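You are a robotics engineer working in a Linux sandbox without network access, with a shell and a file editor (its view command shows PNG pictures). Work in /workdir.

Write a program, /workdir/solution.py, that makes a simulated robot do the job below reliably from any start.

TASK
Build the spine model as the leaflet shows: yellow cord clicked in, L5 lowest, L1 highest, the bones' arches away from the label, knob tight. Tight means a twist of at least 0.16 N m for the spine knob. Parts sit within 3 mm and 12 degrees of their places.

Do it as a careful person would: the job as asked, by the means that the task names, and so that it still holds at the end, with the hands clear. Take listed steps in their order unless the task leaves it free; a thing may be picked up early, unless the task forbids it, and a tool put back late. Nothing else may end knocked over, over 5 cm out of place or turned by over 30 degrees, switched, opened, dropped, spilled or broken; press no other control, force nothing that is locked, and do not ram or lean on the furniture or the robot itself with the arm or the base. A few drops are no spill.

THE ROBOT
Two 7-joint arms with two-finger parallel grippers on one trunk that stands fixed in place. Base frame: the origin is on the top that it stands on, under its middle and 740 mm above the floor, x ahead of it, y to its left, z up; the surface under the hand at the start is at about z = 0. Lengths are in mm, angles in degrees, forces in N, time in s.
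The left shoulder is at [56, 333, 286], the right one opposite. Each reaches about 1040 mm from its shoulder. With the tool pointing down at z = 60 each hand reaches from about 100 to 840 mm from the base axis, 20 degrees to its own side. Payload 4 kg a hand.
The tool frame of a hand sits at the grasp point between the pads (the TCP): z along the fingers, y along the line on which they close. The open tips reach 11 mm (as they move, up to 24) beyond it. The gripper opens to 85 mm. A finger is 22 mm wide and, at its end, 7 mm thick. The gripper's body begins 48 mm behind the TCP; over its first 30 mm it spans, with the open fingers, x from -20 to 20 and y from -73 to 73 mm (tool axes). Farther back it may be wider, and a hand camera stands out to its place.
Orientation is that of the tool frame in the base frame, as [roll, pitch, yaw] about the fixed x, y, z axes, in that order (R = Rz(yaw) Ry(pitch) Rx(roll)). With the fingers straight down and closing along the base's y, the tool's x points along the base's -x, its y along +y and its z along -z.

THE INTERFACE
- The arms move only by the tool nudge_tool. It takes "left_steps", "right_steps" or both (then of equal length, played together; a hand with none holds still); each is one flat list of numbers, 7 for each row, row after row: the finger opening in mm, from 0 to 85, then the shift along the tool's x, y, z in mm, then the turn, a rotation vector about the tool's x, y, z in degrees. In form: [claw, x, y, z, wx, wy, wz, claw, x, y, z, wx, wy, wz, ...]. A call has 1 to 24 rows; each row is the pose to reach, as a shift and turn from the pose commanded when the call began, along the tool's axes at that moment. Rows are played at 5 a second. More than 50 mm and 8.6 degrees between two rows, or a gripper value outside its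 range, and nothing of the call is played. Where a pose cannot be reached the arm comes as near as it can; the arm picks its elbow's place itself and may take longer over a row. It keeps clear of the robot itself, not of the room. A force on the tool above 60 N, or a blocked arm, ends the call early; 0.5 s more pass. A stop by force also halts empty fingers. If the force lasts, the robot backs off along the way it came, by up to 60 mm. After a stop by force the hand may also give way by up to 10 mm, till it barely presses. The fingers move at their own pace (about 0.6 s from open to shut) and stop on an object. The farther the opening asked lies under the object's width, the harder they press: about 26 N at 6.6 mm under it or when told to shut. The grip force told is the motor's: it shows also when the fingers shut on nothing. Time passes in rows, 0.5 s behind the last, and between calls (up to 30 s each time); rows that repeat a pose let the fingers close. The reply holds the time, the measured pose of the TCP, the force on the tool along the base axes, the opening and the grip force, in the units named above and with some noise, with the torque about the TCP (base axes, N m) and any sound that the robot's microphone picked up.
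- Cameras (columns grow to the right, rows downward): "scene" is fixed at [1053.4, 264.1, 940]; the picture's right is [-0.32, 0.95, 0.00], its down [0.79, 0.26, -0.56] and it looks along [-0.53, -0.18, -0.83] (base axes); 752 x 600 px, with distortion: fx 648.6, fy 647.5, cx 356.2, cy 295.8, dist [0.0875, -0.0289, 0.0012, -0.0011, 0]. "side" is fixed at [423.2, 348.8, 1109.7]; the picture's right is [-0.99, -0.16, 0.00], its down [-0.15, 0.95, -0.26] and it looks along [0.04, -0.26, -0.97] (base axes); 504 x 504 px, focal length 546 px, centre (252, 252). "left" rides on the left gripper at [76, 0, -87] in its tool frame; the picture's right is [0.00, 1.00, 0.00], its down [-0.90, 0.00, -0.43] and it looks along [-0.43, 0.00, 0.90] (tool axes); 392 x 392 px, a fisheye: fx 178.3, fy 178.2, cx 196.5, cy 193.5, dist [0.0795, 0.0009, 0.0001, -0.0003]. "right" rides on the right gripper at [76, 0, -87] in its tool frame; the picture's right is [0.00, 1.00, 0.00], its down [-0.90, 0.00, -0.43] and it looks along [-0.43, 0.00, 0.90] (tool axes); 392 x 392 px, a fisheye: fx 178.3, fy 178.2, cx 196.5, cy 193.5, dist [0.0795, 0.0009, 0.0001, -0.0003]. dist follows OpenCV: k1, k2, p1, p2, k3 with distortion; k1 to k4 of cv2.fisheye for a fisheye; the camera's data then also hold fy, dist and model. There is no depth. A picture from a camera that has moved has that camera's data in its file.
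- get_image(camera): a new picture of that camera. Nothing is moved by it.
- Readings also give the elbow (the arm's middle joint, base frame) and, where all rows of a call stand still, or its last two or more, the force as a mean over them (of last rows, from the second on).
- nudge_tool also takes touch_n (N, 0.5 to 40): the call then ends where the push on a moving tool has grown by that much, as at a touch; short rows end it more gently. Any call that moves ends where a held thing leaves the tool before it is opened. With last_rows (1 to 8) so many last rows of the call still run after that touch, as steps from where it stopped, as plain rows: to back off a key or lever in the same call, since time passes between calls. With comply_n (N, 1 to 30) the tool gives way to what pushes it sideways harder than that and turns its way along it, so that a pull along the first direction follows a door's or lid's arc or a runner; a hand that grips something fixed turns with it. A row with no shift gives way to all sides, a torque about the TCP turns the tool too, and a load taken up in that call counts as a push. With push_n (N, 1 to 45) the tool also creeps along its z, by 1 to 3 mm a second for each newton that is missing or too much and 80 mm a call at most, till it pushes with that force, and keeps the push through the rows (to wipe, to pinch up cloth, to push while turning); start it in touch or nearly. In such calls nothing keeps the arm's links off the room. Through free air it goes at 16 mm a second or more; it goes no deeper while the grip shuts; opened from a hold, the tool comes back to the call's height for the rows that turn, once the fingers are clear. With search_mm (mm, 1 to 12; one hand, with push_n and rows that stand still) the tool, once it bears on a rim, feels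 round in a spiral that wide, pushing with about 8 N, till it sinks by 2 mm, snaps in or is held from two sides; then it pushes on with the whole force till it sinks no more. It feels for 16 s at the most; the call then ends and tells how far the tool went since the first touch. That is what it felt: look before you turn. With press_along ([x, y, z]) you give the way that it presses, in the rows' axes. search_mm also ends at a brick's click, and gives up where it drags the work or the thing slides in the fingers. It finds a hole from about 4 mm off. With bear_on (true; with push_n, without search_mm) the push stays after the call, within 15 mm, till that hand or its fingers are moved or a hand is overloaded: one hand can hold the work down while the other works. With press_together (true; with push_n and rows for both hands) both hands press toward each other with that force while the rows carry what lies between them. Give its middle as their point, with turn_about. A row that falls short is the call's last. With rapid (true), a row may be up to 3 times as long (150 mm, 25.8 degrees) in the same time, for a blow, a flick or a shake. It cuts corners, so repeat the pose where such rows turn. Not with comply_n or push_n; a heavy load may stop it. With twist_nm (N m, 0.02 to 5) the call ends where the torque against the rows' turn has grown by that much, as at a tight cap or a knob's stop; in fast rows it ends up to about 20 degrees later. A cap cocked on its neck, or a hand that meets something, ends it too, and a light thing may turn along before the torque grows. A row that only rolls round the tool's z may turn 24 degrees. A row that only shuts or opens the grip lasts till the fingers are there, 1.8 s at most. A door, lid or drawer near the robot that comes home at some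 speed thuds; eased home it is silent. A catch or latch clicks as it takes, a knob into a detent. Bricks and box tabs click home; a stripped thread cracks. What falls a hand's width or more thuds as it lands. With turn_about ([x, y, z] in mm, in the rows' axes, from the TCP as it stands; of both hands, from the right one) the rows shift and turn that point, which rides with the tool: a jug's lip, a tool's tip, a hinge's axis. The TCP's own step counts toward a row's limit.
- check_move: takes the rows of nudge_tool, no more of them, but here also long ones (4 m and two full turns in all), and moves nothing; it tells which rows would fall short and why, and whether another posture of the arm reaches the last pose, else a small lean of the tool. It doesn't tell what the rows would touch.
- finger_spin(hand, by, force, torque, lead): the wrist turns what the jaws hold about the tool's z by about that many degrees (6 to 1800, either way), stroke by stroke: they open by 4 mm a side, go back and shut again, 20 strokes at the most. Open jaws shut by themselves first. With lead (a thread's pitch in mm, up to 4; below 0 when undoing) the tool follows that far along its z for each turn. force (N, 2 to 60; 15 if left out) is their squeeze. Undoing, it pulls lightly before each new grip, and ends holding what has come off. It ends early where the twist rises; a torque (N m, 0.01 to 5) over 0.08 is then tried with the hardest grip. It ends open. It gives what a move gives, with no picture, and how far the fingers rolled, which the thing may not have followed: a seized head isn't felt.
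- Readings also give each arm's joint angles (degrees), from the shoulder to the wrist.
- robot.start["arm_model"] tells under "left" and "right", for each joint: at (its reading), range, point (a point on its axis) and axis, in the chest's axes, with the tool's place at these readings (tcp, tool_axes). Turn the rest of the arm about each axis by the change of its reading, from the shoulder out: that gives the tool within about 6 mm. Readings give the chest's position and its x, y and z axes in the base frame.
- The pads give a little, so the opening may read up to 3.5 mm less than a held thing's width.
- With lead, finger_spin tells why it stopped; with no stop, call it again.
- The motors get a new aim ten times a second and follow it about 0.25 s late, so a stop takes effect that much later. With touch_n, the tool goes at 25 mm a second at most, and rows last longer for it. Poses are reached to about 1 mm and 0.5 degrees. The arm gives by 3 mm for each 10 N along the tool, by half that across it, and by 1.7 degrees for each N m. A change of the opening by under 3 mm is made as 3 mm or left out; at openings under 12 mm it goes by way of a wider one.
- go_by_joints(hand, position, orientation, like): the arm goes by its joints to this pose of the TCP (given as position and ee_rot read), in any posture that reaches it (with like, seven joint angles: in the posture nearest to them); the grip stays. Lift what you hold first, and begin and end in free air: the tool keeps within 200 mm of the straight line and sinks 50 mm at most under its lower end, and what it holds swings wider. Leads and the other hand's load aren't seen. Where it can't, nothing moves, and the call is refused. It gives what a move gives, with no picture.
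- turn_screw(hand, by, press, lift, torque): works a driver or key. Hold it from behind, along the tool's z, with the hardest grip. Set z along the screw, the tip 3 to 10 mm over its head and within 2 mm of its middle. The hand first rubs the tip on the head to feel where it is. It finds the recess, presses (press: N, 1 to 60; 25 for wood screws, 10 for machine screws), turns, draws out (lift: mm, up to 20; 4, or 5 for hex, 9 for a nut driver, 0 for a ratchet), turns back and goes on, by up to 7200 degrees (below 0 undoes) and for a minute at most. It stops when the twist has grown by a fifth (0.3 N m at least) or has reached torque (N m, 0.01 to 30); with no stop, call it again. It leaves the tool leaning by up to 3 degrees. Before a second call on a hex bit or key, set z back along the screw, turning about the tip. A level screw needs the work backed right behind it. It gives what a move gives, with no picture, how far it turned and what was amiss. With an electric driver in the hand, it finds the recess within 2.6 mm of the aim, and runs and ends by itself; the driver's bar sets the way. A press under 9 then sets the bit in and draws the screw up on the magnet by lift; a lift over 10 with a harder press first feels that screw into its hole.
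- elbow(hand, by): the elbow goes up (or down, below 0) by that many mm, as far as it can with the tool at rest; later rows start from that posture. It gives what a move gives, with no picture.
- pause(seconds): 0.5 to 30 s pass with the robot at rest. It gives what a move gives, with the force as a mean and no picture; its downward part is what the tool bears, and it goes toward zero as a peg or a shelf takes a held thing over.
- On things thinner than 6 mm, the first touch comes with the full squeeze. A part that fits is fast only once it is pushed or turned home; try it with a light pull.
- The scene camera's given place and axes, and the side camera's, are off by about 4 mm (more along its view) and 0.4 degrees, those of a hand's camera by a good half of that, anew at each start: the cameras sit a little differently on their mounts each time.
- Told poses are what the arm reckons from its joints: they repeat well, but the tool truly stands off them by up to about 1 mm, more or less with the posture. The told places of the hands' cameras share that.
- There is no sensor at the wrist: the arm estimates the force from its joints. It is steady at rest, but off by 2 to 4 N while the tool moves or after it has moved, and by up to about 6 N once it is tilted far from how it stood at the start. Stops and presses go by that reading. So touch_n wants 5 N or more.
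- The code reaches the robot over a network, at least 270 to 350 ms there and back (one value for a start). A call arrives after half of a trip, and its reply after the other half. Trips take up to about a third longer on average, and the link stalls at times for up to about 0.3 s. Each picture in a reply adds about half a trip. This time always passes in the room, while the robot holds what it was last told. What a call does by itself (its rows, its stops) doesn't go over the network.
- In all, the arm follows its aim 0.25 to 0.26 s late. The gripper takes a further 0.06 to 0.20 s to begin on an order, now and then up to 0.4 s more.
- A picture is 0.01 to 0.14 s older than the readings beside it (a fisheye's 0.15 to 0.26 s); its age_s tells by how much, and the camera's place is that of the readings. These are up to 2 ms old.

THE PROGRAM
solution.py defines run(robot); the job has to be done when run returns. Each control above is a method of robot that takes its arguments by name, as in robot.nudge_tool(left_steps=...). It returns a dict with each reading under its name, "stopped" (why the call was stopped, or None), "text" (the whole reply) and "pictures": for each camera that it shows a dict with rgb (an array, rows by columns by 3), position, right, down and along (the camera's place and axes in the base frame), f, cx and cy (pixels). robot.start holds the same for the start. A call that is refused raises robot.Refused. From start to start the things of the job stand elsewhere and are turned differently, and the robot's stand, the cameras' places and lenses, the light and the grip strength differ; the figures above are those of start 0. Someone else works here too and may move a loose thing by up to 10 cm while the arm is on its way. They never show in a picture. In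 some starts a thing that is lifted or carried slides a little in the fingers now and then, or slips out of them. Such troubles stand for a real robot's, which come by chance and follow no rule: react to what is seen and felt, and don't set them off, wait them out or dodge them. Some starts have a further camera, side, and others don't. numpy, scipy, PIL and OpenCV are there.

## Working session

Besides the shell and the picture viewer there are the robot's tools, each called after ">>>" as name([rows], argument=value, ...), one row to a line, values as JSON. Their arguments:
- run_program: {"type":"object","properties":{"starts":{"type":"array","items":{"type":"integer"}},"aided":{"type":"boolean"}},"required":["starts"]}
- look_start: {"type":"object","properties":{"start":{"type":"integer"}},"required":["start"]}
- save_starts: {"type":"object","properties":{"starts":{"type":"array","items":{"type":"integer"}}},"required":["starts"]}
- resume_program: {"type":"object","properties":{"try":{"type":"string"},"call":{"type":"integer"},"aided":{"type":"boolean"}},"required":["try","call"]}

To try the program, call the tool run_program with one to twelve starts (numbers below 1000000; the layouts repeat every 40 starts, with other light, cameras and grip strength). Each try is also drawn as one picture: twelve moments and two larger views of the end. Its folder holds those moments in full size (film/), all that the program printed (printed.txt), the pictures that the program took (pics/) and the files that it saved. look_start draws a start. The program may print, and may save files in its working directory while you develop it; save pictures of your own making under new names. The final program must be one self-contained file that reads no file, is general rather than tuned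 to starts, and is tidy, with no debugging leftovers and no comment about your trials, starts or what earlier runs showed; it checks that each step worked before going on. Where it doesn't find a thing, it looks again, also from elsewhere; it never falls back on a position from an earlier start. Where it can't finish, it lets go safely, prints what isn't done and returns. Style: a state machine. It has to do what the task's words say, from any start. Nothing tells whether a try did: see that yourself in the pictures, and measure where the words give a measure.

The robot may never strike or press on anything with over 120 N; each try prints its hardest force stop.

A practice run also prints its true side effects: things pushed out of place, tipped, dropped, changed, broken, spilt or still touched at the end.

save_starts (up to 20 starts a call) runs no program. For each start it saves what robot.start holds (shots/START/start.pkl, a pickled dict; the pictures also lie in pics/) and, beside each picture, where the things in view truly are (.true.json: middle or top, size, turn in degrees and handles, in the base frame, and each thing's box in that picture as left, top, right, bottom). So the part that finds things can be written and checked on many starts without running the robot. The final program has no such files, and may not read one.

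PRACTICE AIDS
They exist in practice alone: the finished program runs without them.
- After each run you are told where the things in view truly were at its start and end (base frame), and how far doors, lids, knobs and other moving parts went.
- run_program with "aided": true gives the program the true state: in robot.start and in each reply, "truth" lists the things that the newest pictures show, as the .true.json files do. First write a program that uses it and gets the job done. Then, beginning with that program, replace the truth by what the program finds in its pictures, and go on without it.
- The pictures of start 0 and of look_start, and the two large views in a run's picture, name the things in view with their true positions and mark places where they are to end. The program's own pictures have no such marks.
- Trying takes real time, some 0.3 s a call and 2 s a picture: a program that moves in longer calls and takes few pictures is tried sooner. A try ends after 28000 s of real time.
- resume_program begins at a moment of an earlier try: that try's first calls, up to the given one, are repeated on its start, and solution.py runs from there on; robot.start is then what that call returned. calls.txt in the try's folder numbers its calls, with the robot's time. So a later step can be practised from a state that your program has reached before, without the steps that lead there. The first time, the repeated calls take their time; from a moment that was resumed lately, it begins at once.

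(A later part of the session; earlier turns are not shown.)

>>> run_program(starts=[12021,36822,72063,89904,124465,162626,247827,353028,488229,614230])

```text
start 12021: the program ran to its end; ended at 1173 s after 444 calls; force stops 0; side effects: none; picture: runs/050_start12021/film.png
truly, at the start (base frame, mm): spine stand middle [425.0, 12.0, 121.0], turned -159.0 degrees; sacrum middle [253.0, 44.0, 18.0], turned 46.0 degrees; spinal disc middle [394.0, 180.0, 5.0], turned -80.0 degrees; vertebra middle [705.0, 147.0, 15.0], turned -119.0 degrees; spinal disc middle [311.0, 218.0, 5.0], turned 176.0 degrees; vertebra middle [736.0, -71.0, 15.0], turned -141.0 degrees; spinal disc middle [228.0, 285.0, 5.0], turned -145.0 degrees; vertebra middle [497.0, 180.0, 15.0], turned 2.0 degrees; spinal disc middle [349.0, -233.0, 5.0], turned -41.0 degrees; vertebra middle [574.0, -121.0, 15.0], turned -164.0 degrees; spinal disc middle [464.0, -120.0, 5.0], turned -10.0 degrees; vertebra middle [878.0, 27.0, 15.0], turned -62.0 degrees; spinal disc middle [284.0, -60.0, 5.0], turned -69.0 degrees; yellow nerve cord middle [149.0, -34.0, 96.0], turned -93.0 degrees; spine knob middle [342.0, 312.0, 8.0], turned 161.0 degrees; leaflet middle [623.0, -296.0, 133.0], turned 179.0 degrees
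truly, at the end (base frame, mm): spine stand middle [425.0, 12.0, 121.0], turned -159.0 degrees; sacrum middle [429.0, 2.0, 38.0], turned -156.0 degrees; spinal disc middle [425.0, 12.0, 93.0], turned 22.0 degrees; vertebra middle [436.0, -10.0, 80.0], turned -154.0 degrees; spinal disc middle [425.0, 12.0, 159.0], turned 18.0 degrees; vertebra middle [434.0, -11.0, 113.0], turned -160.0 degrees; spinal disc middle [425.0, 12.0, 192.0], turned 22.0 degrees; vertebra middle [433.0, -12.0, 146.0], turned -162.0 degrees; spinal disc middle [425.0, 12.0, 225.0], turned 20.0 degrees; vertebra middle [434.0, -12.0, 179.0], turned -160.0 degrees; spinal disc middle [425.0, 12.0, 126.0], turned -160.0 degrees; vertebra middle [434.0, -12.0, 212.0], turned -160.0 degrees; spinal disc middle [425.0, 12.0, 61.0], turned 25.0 degrees; yellow nerve cord middle [436.0, -14.0, 134.0], turned 18.0 degrees; spine knob middle [425.0, 12.0, 238.0], turned -99.0 degrees; muscle stimulator middle [245.0, -790.0, 37.0], turned 0.0 degrees
Setback in approach: the sacrum is not where it was.
Setback in approach: the L3 is not where it was.
The spine model is built.

start 36822: the program ran to its end; ended at 952 s after 366 calls; force stops 0; side effects: none; picture: runs/050_start36822/film.png
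truly, at the start (base frame, mm): spine stand middle [434.0, -3.0, 121.0], turned 162.0 degrees; sacrum middle [397.0, -178.0, 18.0], turned -116.0 degrees; spinal disc middle [440.0, 135.0, 5.0], turned -52.0 degrees; vertebra middle [755.0, 103.0, 15.0], turned -162.0 degrees; spinal disc middle [181.0, -211.0, 5.0], turned 57.0 degrees; vertebra middle [689.0, -107.0, 15.0], turned -91.0 degrees; spinal disc middle [152.0, 46.0, 5.0], turned 59.0 degrees; vertebra middle [608.0, 87.0, 15.0], turned 175.0 degrees; spinal disc middle [284.0, -63.0, 5.0], turned 179.0 degrees; vertebra middle [582.0, -76.0, 15.0], turned 178.0 degrees; spinal disc middle [423.0, 238.0, 5.0], turned 43.0 degrees; vertebra middle [933.0, 34.0, 15.0], turned -47.0 degrees; spinal disc middle [284.0, -116.0, 5.0], turned -178.0 degrees; yellow nerve cord middle [287.0, 28.0, 96.0], turned -61.0 degrees; spine knob middle [337.0, 141.0, 8.0], turned -108.0 degrees; leaflet middle [691.0, -274.0, 133.0], turned -176.0 degrees
truly, at the end (base frame, mm): spine stand middle [434.0, -3.0, 121.0], turned 162.0 degrees; sacrum middle [431.0, -14.0, 38.0], turned 163.0 degrees; spinal disc middle [434.0, -3.0, 61.0], turned -17.0 degrees; vertebra middle [427.0, -27.0, 80.0], turned 163.0 degrees; spinal disc middle [434.0, -3.0, 225.0], turned 162.0 degrees; vertebra middle [426.0, -27.0, 113.0], turned 162.0 degrees; spinal disc middle [434.0, -4.0, 192.0], turned 161.0 degrees; vertebra middle [428.0, -28.0, 146.0], turned 165.0 degrees; spinal disc middle [434.0, -3.0, 93.0], turned -17.0 degrees; vertebra middle [424.0, -27.0, 179.0], turned 157.0 degrees; spinal disc middle [434.0, -3.0, 159.0], turned 160.0 degrees; vertebra middle [426.0, -28.0, 212.0], turned 162.0 degrees; spinal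 disc middle [434.0, -3.0, 126.0], turned -19.0 degrees; yellow nerve cord middle [426.0, -30.0, 134.0], turned 12.0 degrees; spine knob middle [434.0, -3.0, 238.0], turned 30.0 degrees; muscle stimulator middle [245.0, -790.0, 37.0], turned 0.0 degrees
The spine model is built.

start 72063: the program ran to its end; ended at 916 s after 371 calls; force stops 0; side effects: none; picture: runs/050_start72063/film.png
truly, at the start (base frame, mm): spine stand middle [444.0, -47.0, 121.0], turned 91.0 degrees; sacrum middle [80.0, -168.0, 18.0], turned 176.0 degrees; spinal disc middle [283.0, 169.0, 5.0], turned -89.0 degrees; vertebra middle [782.0, 149.0, 15.0], turned 24.0 degrees; spinal disc middle [227.0, 81.0, 5.0], turned 42.0 degrees; vertebra middle [604.0, 22.0, 15.0], turned -173.0 degrees; spinal disc middle [129.0, 91.0, 5.0], turned -174.0 degrees; vertebra middle [464.0, 144.0, 15.0], turned -83.0 degrees; spinal disc middle [382.0, 59.0, 5.0], turned -178.0 degrees; vertebra middle [605.0, -93.0, 15.0], turned 73.0 degrees; spinal disc middle [235.0, 269.0, 5.0], turned -179.0 degrees; vertebra middle [875.0, -10.0, 15.0], turned 9.0 degrees; spinal disc middle [225.0, -159.0, 5.0], turned -42.0 degrees; yellow nerve cord middle [210.0, -59.0, 96.0], turned -100.0 degrees; spine knob middle [129.0, 4.0, 8.0], turned -104.0 degrees; leaflet middle [633.0, -286.0, 133.0], turned 177.0 degrees
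truly, at the end (base frame, mm): spine stand middle [444.0, -47.0, 121.0], turned 90.0 degrees; sacrum middle [433.0, -47.0, 38.0], turned 91.0 degrees; spinal disc middle [445.0, -47.0, 159.0], turned -90.0 degrees; vertebra middle [419.0, -48.0, 80.0], turned 91.0 degrees; spinal disc middle [444.0, -47.0, 126.0], turned 93.0 degrees; vertebra middle [419.0, -48.0, 113.0], turned 93.0 degrees; spinal disc middle [445.0, -48.0, 192.0], turned 90.0 degrees; vertebra middle [419.0, -48.0, 146.0], turned 90.0 degrees; spinal disc middle [444.0, -47.0, 61.0], turned 91.0 degrees; vertebra middle [419.0, -48.0, 179.0], turned 90.0 degrees; spinal disc middle [444.0, -47.0, 225.0], turned 91.0 degrees; vertebra middle [419.0, -48.0, 212.0], turned 91.0 degrees; spinal disc middle [444.0, -47.0, 93.0], turned -89.0 degrees; yellow nerve cord middle [416.0, -48.0, 134.0], turned -99.0 degrees; spine knob middle [444.0, -47.0, 238.0], turned -69.0 degrees; muscle stimulator middle [245.0, -790.0, 37.0], turned 0.0 degrees
The spine model is built.

start 89904: the program ran to its end; ended at 951 s after 387 calls; force stops 0; side effects: none; picture: runs/050_start89904/film.png
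truly, at the start (base frame, mm): spine stand middle [596.0, 10.0, 121.0], turned 84.0 degrees; sacrum middle [345.0, 264.0, 18.0], turned 159.0 degrees; spinal disc middle [473.0, -19.0, 5.0], turned 79.0 degrees; vertebra middle [748.0, 70.0, 15.0], turned -29.0 degrees; spinal disc middle [389.0, 73.0, 5.0], turned 93.0 degrees; vertebra middle [771.0, -79.0, 15.0], turned 158.0 degrees; spinal disc middle [177.0, 94.0, 5.0], turned 170.0 degrees; vertebra middle [573.0, 205.0, 15.0], turned 120.0 degrees; spinal disc middle [413.0, 178.0, 5.0], turned 172.0 degrees; vertebra middle [452.0, -133.0, 15.0], turned 71.0 degrees; spinal disc middle [203.0, -208.0, 5.0], turned -34.0 degrees; vertebra middle [898.0, 131.0, 15.0], turned 114.0 degrees; spinal disc middle [476.0, 63.0, 5.0], turned -169.0 degrees; yellow nerve cord middle [186.0, 22.0, 96.0], turned -100.0 degrees; spine knob middle [405.0, -11.0, 8.0], turned 80.0 degrees; cord block middle [186.0, 22.0, 16.0], turned 170.0 degrees
truly, at the end (base frame, mm): spine stand middle [596.0, 10.0, 121.0], turned 83.0 degrees; sacrum middle [585.0, 11.0, 38.0], turned 86.0 degrees; spinal disc middle [596.0, 10.0, 61.0], turned -103.0 degrees; vertebra middle [572.0, 15.0, 80.0], turned 78.0 degrees; spinal disc middle [596.0, 10.0, 126.0], turned 87.0 degrees; vertebra middle [571.0, 13.0, 113.0], turned 83.0 degrees; spinal disc middle [596.0, 10.0, 192.0], turned -97.0 degrees; vertebra middle [571.0, 15.0, 146.0], turned 79.0 degrees; spinal disc middle [596.0, 11.0, 159.0], turned -96.0 degrees; vertebra middle [570.0, 13.0, 179.0], turned 84.0 degrees; spinal disc middle [596.0, 10.0, 225.0], turned -96.0 degrees; vertebra middle [570.0, 14.0, 212.0], turned 83.0 degrees; spinal disc middle [596.0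, 10.0, 93.0], turned -94.0 degrees; yellow nerve cord middle [568.0, 12.0, 134.0], turned -107.0 degrees; spine knob middle [596.0, 10.0, 238.0], turned -130.0 degrees; muscle stimulator middle [295.0, -790.0, 37.0], turned 0.0 degrees
Setback in approach: the L4 is not where it was.
The spine model is built.

start 124465: the program ran to its end; ended at 1152 s after 454 calls; force stops 0; side effects: none; picture: runs/050_start124465/film.png
truly, at the start (base frame, mm): spine stand middle [469.0, 44.0, 121.0], turned -176.0 degrees; sacrum middle [418.0, -125.0, 18.0], turned 142.0 degrees; spinal disc middle [482.0, 206.0, 5.0], turned -178.0 degrees; vertebra middle [788.0, 193.0, 15.0], turned 11.0 degrees; spinal disc middle [251.0, -148.0, 5.0], turned -91.0 degrees; vertebra middle [794.0, -30.0, 15.0], turned 102.0 degrees; spinal disc middle [372.0, 277.0, 5.0], turned -98.0 degrees; vertebra middle [651.0, 99.0, 15.0], turned -75.0 degrees; spinal disc middle [347.0, -27.0, 5.0], turned 18.0 degrees; vertebra middle [666.0, -56.0, 15.0], turned -63.0 degrees; spinal disc middle [402.0, 176.0, 5.0], turned 110.0 degrees; vertebra middle [953.0, 66.0, 15.0], turned -60.0 degrees; spinal disc middle [250.0, 50.0, 5.0], turned 173.0 degrees; yellow nerve cord middle [259.0, -51.0, 96.0], turned -101.0 degrees; spine knob middle [221.0, 152.0, 8.0], turned -29.0 degrees; cord block middle [259.0, -51.0, 16.0], turned 169.0 degrees
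truly, at the end (base frame, mm): spine stand middle [469.0, 44.0, 121.0], turned -175.0 degrees; sacrum middle [470.0, 33.0, 38.0], turned -173.0 degrees; spinal disc middle [469.0, 44.0, 93.0], turned 3.0 degrees; vertebra middle [471.0, 19.0, 80.0], turned -176.0 degrees; spinal disc middle [469.0, 45.0, 225.0], turned 5.0 degrees; vertebra middle [472.0, 19.0, 113.0], turned -175.0 degrees; spinal disc middle [469.0, 45.0, 192.0], turned 5.0 degrees; vertebra middle [471.0, 19.0, 146.0], turned -176.0 degrees; spinal disc middle [469.0, 44.0, 126.0], turned -176.0 degrees; vertebra middle [472.0, 19.0, 179.0], turned -175.0 degrees; spinal disc middle [469.0, 44.0, 61.0], turned -176.0 degrees; vertebra middle [472.0, 19.0, 212.0], turned -175.0 degrees; spinal disc middle [469.0, 45.0, 159.0], turned 5.0 degrees; yellow nerve cord middle [472.0, 16.0, 134.0], turned -5.0 degrees; spine knob middle [469.0, 44.0, 238.0], turned 111.0 degrees; muscle stimulator middle [295.0, -790.0, 37.0], turned 0.0 degrees
Setback in pick: the L1 has slipped from the fingers.
Setback in pick: the grip on the L1 is 0.0 mm wide.
The spine model is built.

start 162626: the program ran to its end; ended at 1010 s after 388 calls; force stops 0; side effects: none; picture: runs/050_start162626/film.png
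truly, at the start (base frame, mm): spine stand middle [532.0, 163.0, 121.0], turned -148.0 degrees; sacrum middle [354.0, -178.0, 18.0], turned -16.0 degrees; spinal disc middle [192.0, 222.0, 5.0], turned 121.0 degrees; vertebra middle [808.0, -76.0, 15.0], turned 93.0 degrees; spinal disc middle [285.0, 63.0, 5.0], turned -175.0 degrees; vertebra middle [680.0, -76.0, 15.0], turned -169.0 degrees; spinal disc middle [138.0, -198.0, 5.0], turned 19.0 degrees; vertebra middle [716.0, 109.0, 15.0], turned -59.0 degrees; spinal disc middle [508.0, 28.0, 5.0], turned 12.0 degrees; vertebra middle [555.0, -80.0, 15.0], turned 24.0 degrees; spinal disc middle [398.0, 149.0, 5.0], turned -5.0 degrees; vertebra middle [943.0, 39.0, 15.0], turned -152.0 degrees; spinal disc middle [147.0, 41.0, 5.0], turned 116.0 degrees; yellow nerve cord middle [164.0, -41.0, 96.0], turned -73.0 degrees; spine knob middle [170.0, 127.0, 8.0], turned 125.0 degrees; leaflet middle [697.0, -287.0, 133.0], turned -174.0 degrees
truly, at the end (base frame, mm): spine stand middle [532.0, 163.0, 121.0], turned -148.0 degrees; sacrum middle [538.0, 153.0, 38.0], turned -150.0 degrees; spinal disc middle [533.0, 163.0, 225.0], turned -148.0 degrees; vertebra middle [546.0, 142.0, 80.0], turned -147.0 degrees; spinal disc middle [533.0, 163.0, 126.0], turned 30.0 degrees; vertebra middle [547.0, 142.0, 113.0], turned -146.0 degrees; spinal disc middle [533.0, 163.0, 192.0], turned -148.0 degrees; vertebra middle [547.0, 141.0, 146.0], turned -148.0 degrees; spinal disc middle [532.0, 162.0, 93.0], turned -146.0 degrees; vertebra middle [546.0, 141.0, 179.0], turned -148.0 degrees; spinal disc middle [533.0, 163.0, 61.0], turned -152.0 degrees; vertebra middle [546.0, 141.0, 212.0], turned -148.0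 degrees; spinal disc middle [532.0, 163.0, 159.0], turned -148.0 degrees; yellow nerve cord middle [546.0, 139.0, 134.0], turned 50.0 degrees; spine knob middle [532.0, 163.0, 238.0], turned -70.0 degrees; muscle stimulator middle [245.0, -790.0, 37.0], turned 0.0 degrees
The spine model is built.

start 247827: the program ran to its end; ended at 1068 s after 439 calls; force stops 0; side effects: none; picture: runs/050_start247827/film.png
truly, at the start (base frame, mm): spine stand middle [474.0, -65.0, 121.0], turned 3.0 degrees; sacrum middle [325.0, -48.0, 18.0], turned 75.0 degrees; spinal disc middle [576.0, 246.0, 5.0], turned 87.0 degrees; vertebra middle [785.0, 182.0, 15.0], turned -9.0 degrees; spinal disc middle [379.0, 125.0, 5.0], turned -138.0 degrees; vertebra middle [798.0, -75.0, 15.0], turned 12.0 degrees; spinal disc middle [196.0, 247.0, 5.0], turned -73.0 degrees; vertebra middle [633.0, 75.0, 15.0], turned -16.0 degrees; spinal disc middle [530.0, 131.0, 5.0], turned -48.0 degrees; vertebra middle [621.0, -80.0, 15.0], turned 160.0 degrees; spinal disc middle [276.0, 101.0, 5.0], turned 75.0 degrees; vertebra middle [935.0, 11.0, 15.0], turned -179.0 degrees; spinal disc middle [160.0, 148.0, 5.0], turned 46.0 degrees; yellow nerve cord middle [190.0, 26.0, 96.0], turned -120.0 degrees; spine knob middle [207.0, -205.0, 8.0], turned -151.0 degrees
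truly, at the end (base frame, mm): spine stand middle [474.0, -65.0, 121.0], turned 3.0 degrees; sacrum middle [473.0, -54.0, 38.0], turned 1.0 degrees; spinal disc middle [474.0, -65.0, 159.0], turned 2.0 degrees; vertebra middle [471.0, -40.0, 80.0], turned 7.0 degrees; spinal disc middle [474.0, -65.0, 93.0], turned -177.0 degrees; vertebra middle [472.0, -40.0, 113.0], turned 4.0 degrees; spinal disc middle [474.0, -65.0, 225.0], turned -177.0 degrees; vertebra middle [472.0, -39.0, 146.0], turned 3.0 degrees; spinal disc middle [474.0, -65.0, 61.0], turned -179.0 degrees; vertebra middle [472.0, -40.0, 179.0], turned 3.0 degrees; spinal disc middle [474.0, -65.0, 126.0], turned 5.0 degrees; vertebra middle [472.0, -39.0, 212.0], turned 4.0 degrees; spinal disc middle [474.0, -65.0, 192.0], turned 4.0 degrees; yellow nerve cord middle [473.0, -37.0, 134.0], turned 154.0 degrees; spine knob middle [474.0, -65.0, 238.0], turned -40.0 degrees; muscle stimulator middle [295.0, -790.0, 37.0], turned 0.0 degrees
Setback in approach: the sacrum is not where it was.
The spine model is built.

start 353028: the program ran to its end; ended at 1035 s after 434 calls; force stops 0; side effects: none; picture: runs/050_start353028/film.png
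truly, at the start (base frame, mm): spine stand middle [436.0, 33.0, 121.0], turned -173.0 degrees; sacrum middle [98.0, -2.0, 18.0], turned -77.0 degrees; spinal disc middle [215.0, -57.0, 5.0], turned 84.0 degrees; vertebra middle [621.0, 54.0, 15.0], turned -96.0 degrees; spinal disc middle [402.0, -197.0, 5.0], turned 68.0 degrees; vertebra middle [727.0, -89.0, 15.0], turned -68.0 degrees; spinal disc middle [205.0, 37.0, 5.0], turned -171.0 degrees; vertebra middle [440.0, 204.0, 15.0], turned -68.0 degrees; spinal disc middle [299.0, 158.0, 5.0], turned 37.0 degrees; vertebra middle [596.0, -84.0, 15.0], turned 46.0 degrees; spinal disc middle [175.0, 220.0, 5.0], turned 113.0 degrees; vertebra middle [872.0, 155.0, 15.0], turned 128.0 degrees; spinal disc middle [286.0, -168.0, 5.0], turned 147.0 degrees; yellow nerve cord middle [301.0, -63.0, 96.0], turned -88.0 degrees; spine knob middle [280.0, 45.0, 8.0], turned -168.0 degrees; cord block middle [301.0, -63.0, 16.0], turned -178.0 degrees
truly, at the end (base frame, mm): spine stand middle [436.0, 33.0, 121.0], turned -173.0 degrees; sacrum middle [438.0, 23.0, 38.0], turned -172.0 degrees; spinal disc middle [436.0, 33.0, 159.0], turned -173.0 degrees; vertebra middle [436.0, 9.0, 80.0], turned -178.0 degrees; spinal disc middle [436.0, 33.0, 126.0], turned 5.0 degrees; vertebra middle [437.0, 8.0, 113.0], turned -178.0 degrees; spinal disc middle [436.0, 33.0, 93.0], turned 8.0 degrees; vertebra middle [437.0, 8.0, 146.0], turned -177.0 degrees; spinal disc middle [436.0, 33.0, 61.0], turned -172.0 degrees; vertebra middle [439.0, 8.0, 179.0], turned -173.0 degrees; spinal disc middle [436.0, 34.0, 225.0], turned -173.0 degrees; vertebra middle [439.0, 8.0, 212.0], turned -173.0 degrees; spinal disc middle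 [436.0, 34.0, 192.0], turned -173.0 degrees; yellow nerve cord middle [440.0, 6.0, 134.0], turned 17.0 degrees; spine knob middle [436.0, 33.0, 238.0], turned 63.0 degrees; muscle stimulator middle [245.0, -790.0, 37.0], turned 0.0 degrees
The spine model is built.

start 488229: the program ran to its end; ended at 1087 s after 417 calls; force stops 0; side effects: none; picture: runs/050_start488229/film.png
truly, at the start (base frame, mm): spine stand middle [508.0, 27.0, 121.0], turned 178.0 degrees; sacrum middle [379.0, -144.0, 18.0], turned 84.0 degrees; spinal disc middle [450.0, 152.0, 5.0], turned 116.0 degrees; vertebra middle [770.0, 77.0, 15.0], turned 137.0 degrees; spinal disc middle [270.0, 240.0, 5.0], turned 82.0 degrees; vertebra middle [482.0, 254.0, 15.0], turned -16.0 degrees; spinal disc middle [339.0, 91.0, 5.0], turned 99.0 degrees; vertebra middle [732.0, -107.0, 15.0], turned 171.0 degrees; spinal disc middle [629.0, 154.0, 5.0], turned -19.0 degrees; vertebra middle [540.0, -107.0, 15.0], turned -98.0 degrees; spinal disc middle [315.0, -1.0, 5.0], turned 157.0 degrees; vertebra middle [896.0, -88.0, 15.0], turned 171.0 degrees; spinal disc middle [167.0, -134.0, 5.0], turned -117.0 degrees; yellow nerve cord middle [189.0, 12.0, 96.0], turned -116.0 degrees; spine knob middle [290.0, -59.0, 8.0], turned 11.0 degrees; leaflet middle [723.0, -282.0, 133.0], turned 178.0 degrees
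truly, at the end (base frame, mm): spine stand middle [508.0, 27.0, 121.0], turned 178.0 degrees; sacrum middle [507.0, 16.0, 38.0], turned 178.0 degrees; spinal disc middle [508.0, 27.0, 61.0], turned 177.0 degrees; vertebra middle [507.0, 2.0, 80.0], turned 177.0 degrees; spinal disc middle [508.0, 27.0, 192.0], turned 179.0 degrees; vertebra middle [507.0, 2.0, 113.0], turned 179.0 degrees; spinal disc middle [508.0, 27.0, 126.0], turned 179.0 degrees; vertebra middle [508.0, 1.0, 146.0], turned -179.0 degrees; spinal disc middle [508.0, 27.0, 93.0], turned -1.0 degrees; vertebra middle [507.0, 1.0, 179.0], turned 178.0 degrees; spinal disc middle [508.0, 27.0, 159.0], turned 177.0 degrees; vertebra middle [507.0, 1.0, 212.0], turned 178.0 degrees; spinal disc middle [508.0, 27.0, 225.0], turned -1.0 degrees; yellow nerve cord middle [507.0, -1.0, 134.0], turned -28.0 degrees; spine knob middle [508.0, 27.0, 238.0], turned 152.0 degrees; muscle stimulator middle [295.0, -790.0, 37.0], turned 0.0 degrees
The spine model is built.

start 614230: the program ran to its end; ended at 934 s after 350 calls; force stops 0; side effects: none; picture: runs/050_start614230/film.png
truly, at the start (base frame, mm): spine stand middle [467.0, 32.0, 121.0], turned 179.0 degrees; sacrum middle [384.0, -184.0, 18.0], turned -150.0 degrees; spinal disc middle [350.0, 23.0, 5.0], turned 140.0 degrees; vertebra middle [664.0, 214.0, 15.0], turned -29.0 degrees; spinal disc middle [486.0, -122.0, 5.0], turned -166.0 degrees; vertebra middle [768.0, -79.0, 15.0], turned -16.0 degrees; spinal disc middle [141.0, -54.0, 5.0], turned -61.0 degrees; vertebra middle [497.0, 196.0, 15.0], turned 113.0 degrees; spinal disc middle [197.0, 139.0, 5.0], turned -134.0 degrees; vertebra middle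 [630.0, -30.0, 15.0], turned 151.0 degrees; spinal disc middle [348.0, 229.0, 5.0], turned 59.0 degrees; vertebra middle [798.0, 44.0, 15.0], turned -84.0 degrees; spinal disc middle [315.0, 121.0, 5.0], turned -14.0 degrees; yellow nerve cord middle [243.0, -81.0, 96.0], turned -73.0 degrees; spine knob middle [255.0, 64.0, 8.0], turned 172.0 degrees; cord block middle [243.0, -81.0, 16.0], turned -163.0 degrees
truly, at the end (base frame, mm): spine stand middle [467.0, 32.0, 121.0], turned 178.0 degrees; sacrum middle [467.0, 21.0, 38.0], turned 178.0 degrees; spinal disc middle [467.0, 32.0, 61.0], turned -2.0 degrees; vertebra middle [467.0, 7.0, 80.0], turned 178.0 degrees; spinal disc middle [468.0, 32.0, 126.0], turned -6.0 degrees; vertebra middle [464.0, 7.0, 113.0], turned 173.0 degrees; spinal disc middle [468.0, 32.0, 225.0], turned -1.0 degrees; vertebra middle [464.0, 7.0, 146.0], turned 173.0 degrees; spinal disc middle [468.0, 32.0, 192.0], turned 1.0 degrees; vertebra middle [467.0, 6.0, 179.0], turned 179.0 degrees; spinal disc middle [467.0, 32.0, 159.0], turned 177.0 degrees; vertebra middle [467.0, 6.0, 212.0], turned 179.0 degrees; spinal disc middle [468.0, 32.0, 93.0], turned -6.0 degrees; yellow nerve cord middle [466.0, 4.0, 134.0], turned 16.0 degrees; spine knob middle [467.0, 32.0, 238.0], turned -48.0 degrees; muscle stimulator middle [245.0, -790.0, 37.0], turned 0.0 degrees
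The spine model is built.
```

```bash
cd /workdir; ls runs/050_start124465; for d in runs/050_start*; do echo "== $d"; grep -n -i "finger_spin" $d/calls.txt | tail -3 | cut -c1-330; done; head -c 1200 runs/050_start124465/calls.txt
```

```text
calls.txt
film
film.png
pics
printed.txt
solution.py
== runs/050_start12021
438:438 1130.4 s finger_spin
439:439 1151.2 s finger_spin
440:440 1163.1 s finger_spin
== runs/050_start124465
448:448 1101.9 s finger_spin
449:449 1130.5 s finger_spin
450:450 1142.3 s finger_spin
== runs/050_start162626
382:382 959.8 s finger_spin
383:383 988.9 s finger_spin
384:384 1000.7 s finger_spin
== runs/050_start247827
432:432 1025.2 s finger_spin
433:433 1045.8 s finger_spin
434:434 1057.8 s finger_spin
== runs/050_start353028
428:428 985.3 s finger_spin
429:429 1014.6 s finger_spin
430:430 1026.6 s finger_spin
== runs/050_start36822
359:359 900.2 s finger_spin
360:360 929.2 s finger_spin
361:361 941.0 s finger_spin
== runs/050_start488229
411:411 1043.8 s finger_spin
412:412 1065.2 s finger_spin
413:413 1077.1 s finger_spin
== runs/050_start614230
344:344 883.4 s finger_spin
345:345 912.1 s finger_spin
346:346 923.9 s finger_spin
== runs/050_start72063
365:365 866.3 s finger_spin
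366:366 895.7 s finger_spin
367:367 907.4 s finger_spin
== runs/050_start89904
379:379 898.2 s finger_spin
381:381 928.6 s finger_spin
382:382 940.3 s finger_spin
1 1.4 s nudge_tool
2 3.0 s nudge_tool
3 9.4 s go_by_joints
4 19.3 s go_by_joints
5 20.7 s nudge_tool
6 21.0 s get_image
7 24.2 s nudge_tool
8 24.5 s get_image
9 27.5 s nudge_tool
10 27.8 s get_image
11 30.0 s nudge_tool
12 30.4 s get_image
13 33.7 s nudge_tool
14 34.0 s get_image
15 44.4 s check_move
16 45.3 s check_move
17 46.0 s check_move
18 49.0 s nudge_tool
19 51.5 s elbow
20 51.8 s get_image
21 54.4 s nudge_tool
22 54.7 s get_image
23 59.0 s nudge_tool
24 59.3 s get_image
25 63.6 s nudge_tool
26 63.9 s get_image
27 66.3 s nudge_tool
28 66.7 s get_image
29 67.3 s check_move
30 72.9 s nudge_tool
31 75.3 s nudge_tool
32 75.7 s get_image
33 76.2 s check_move
34 80.3 s nudge_tool
35 80.6 s get_image
36 81.2 s check_move
37 85.2 s nudge_tool
38 85.5 s get_image
39 89.8 s check_move
40 90.8 s check_move
41 94.4 s nudge_tool
42 94.7 s get_image
43 97.3 s nudge_tool
44 97.6 s get_image
45 101.1 s nudge_tool
46 102.7 s nudge_tool
47 104.6 s nudge_tool
48 108.6 s nudge_tool
49 108.9 s get_image
50 110.5 s nudge_tool
51 113.5 s nudge_tool
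52 118.2 s nudge_tool
53 119.6 s nudge_tool
54 121.7 s nudge_tool
55 123.2 s nudge_tool
56 123.5 s get_image
57 124.2 s check_move
58 124.6 s check_mov
```

View /workdir/runs/050_start124465/film.png

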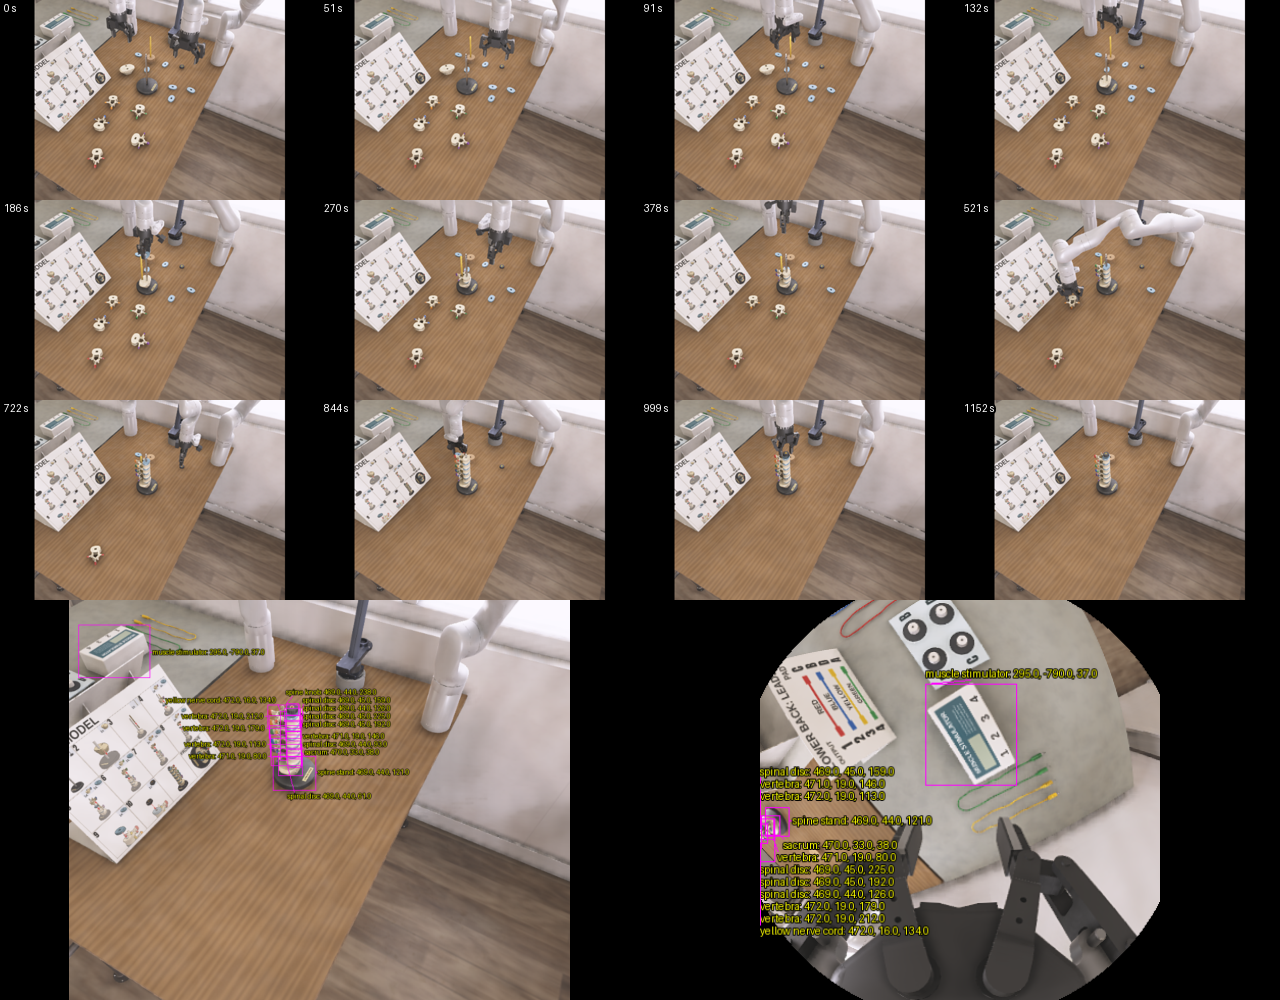

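```bash
cd /workdir; grep -n "click\|finger_spin\|TIGHT\|tight" solution.py; sed -n '/^class Job/,$p' solution.py | wc -l
```

```text
242:        self.reply = self.robot.finger_spin(hand=self.name, by=degrees, **options)
1487:TWIST = 0.25                # N m: well over tight, and short of turning the stand
1504:    TIGHTEN = auto()
1523:        self.reviewed = self.tight = self.wrong_end = False
1755:                return State.TIGHTEN
1759:    def tighten(self):
1760:        """Spins the knob down a little at a time, keeping the hand level with it, until it is tight twice running."""
1777:                self.tight = True
1780:        raise Setback("the knob does not get tight")
1789:                if thing.shape is KNOB and not self.tight:
1790:                    return State.TIGHTEN
1810:            at_rod = self.failed in (State.THREAD, State.PUT_ON_KNOB, State.TIGHTEN)
454
```

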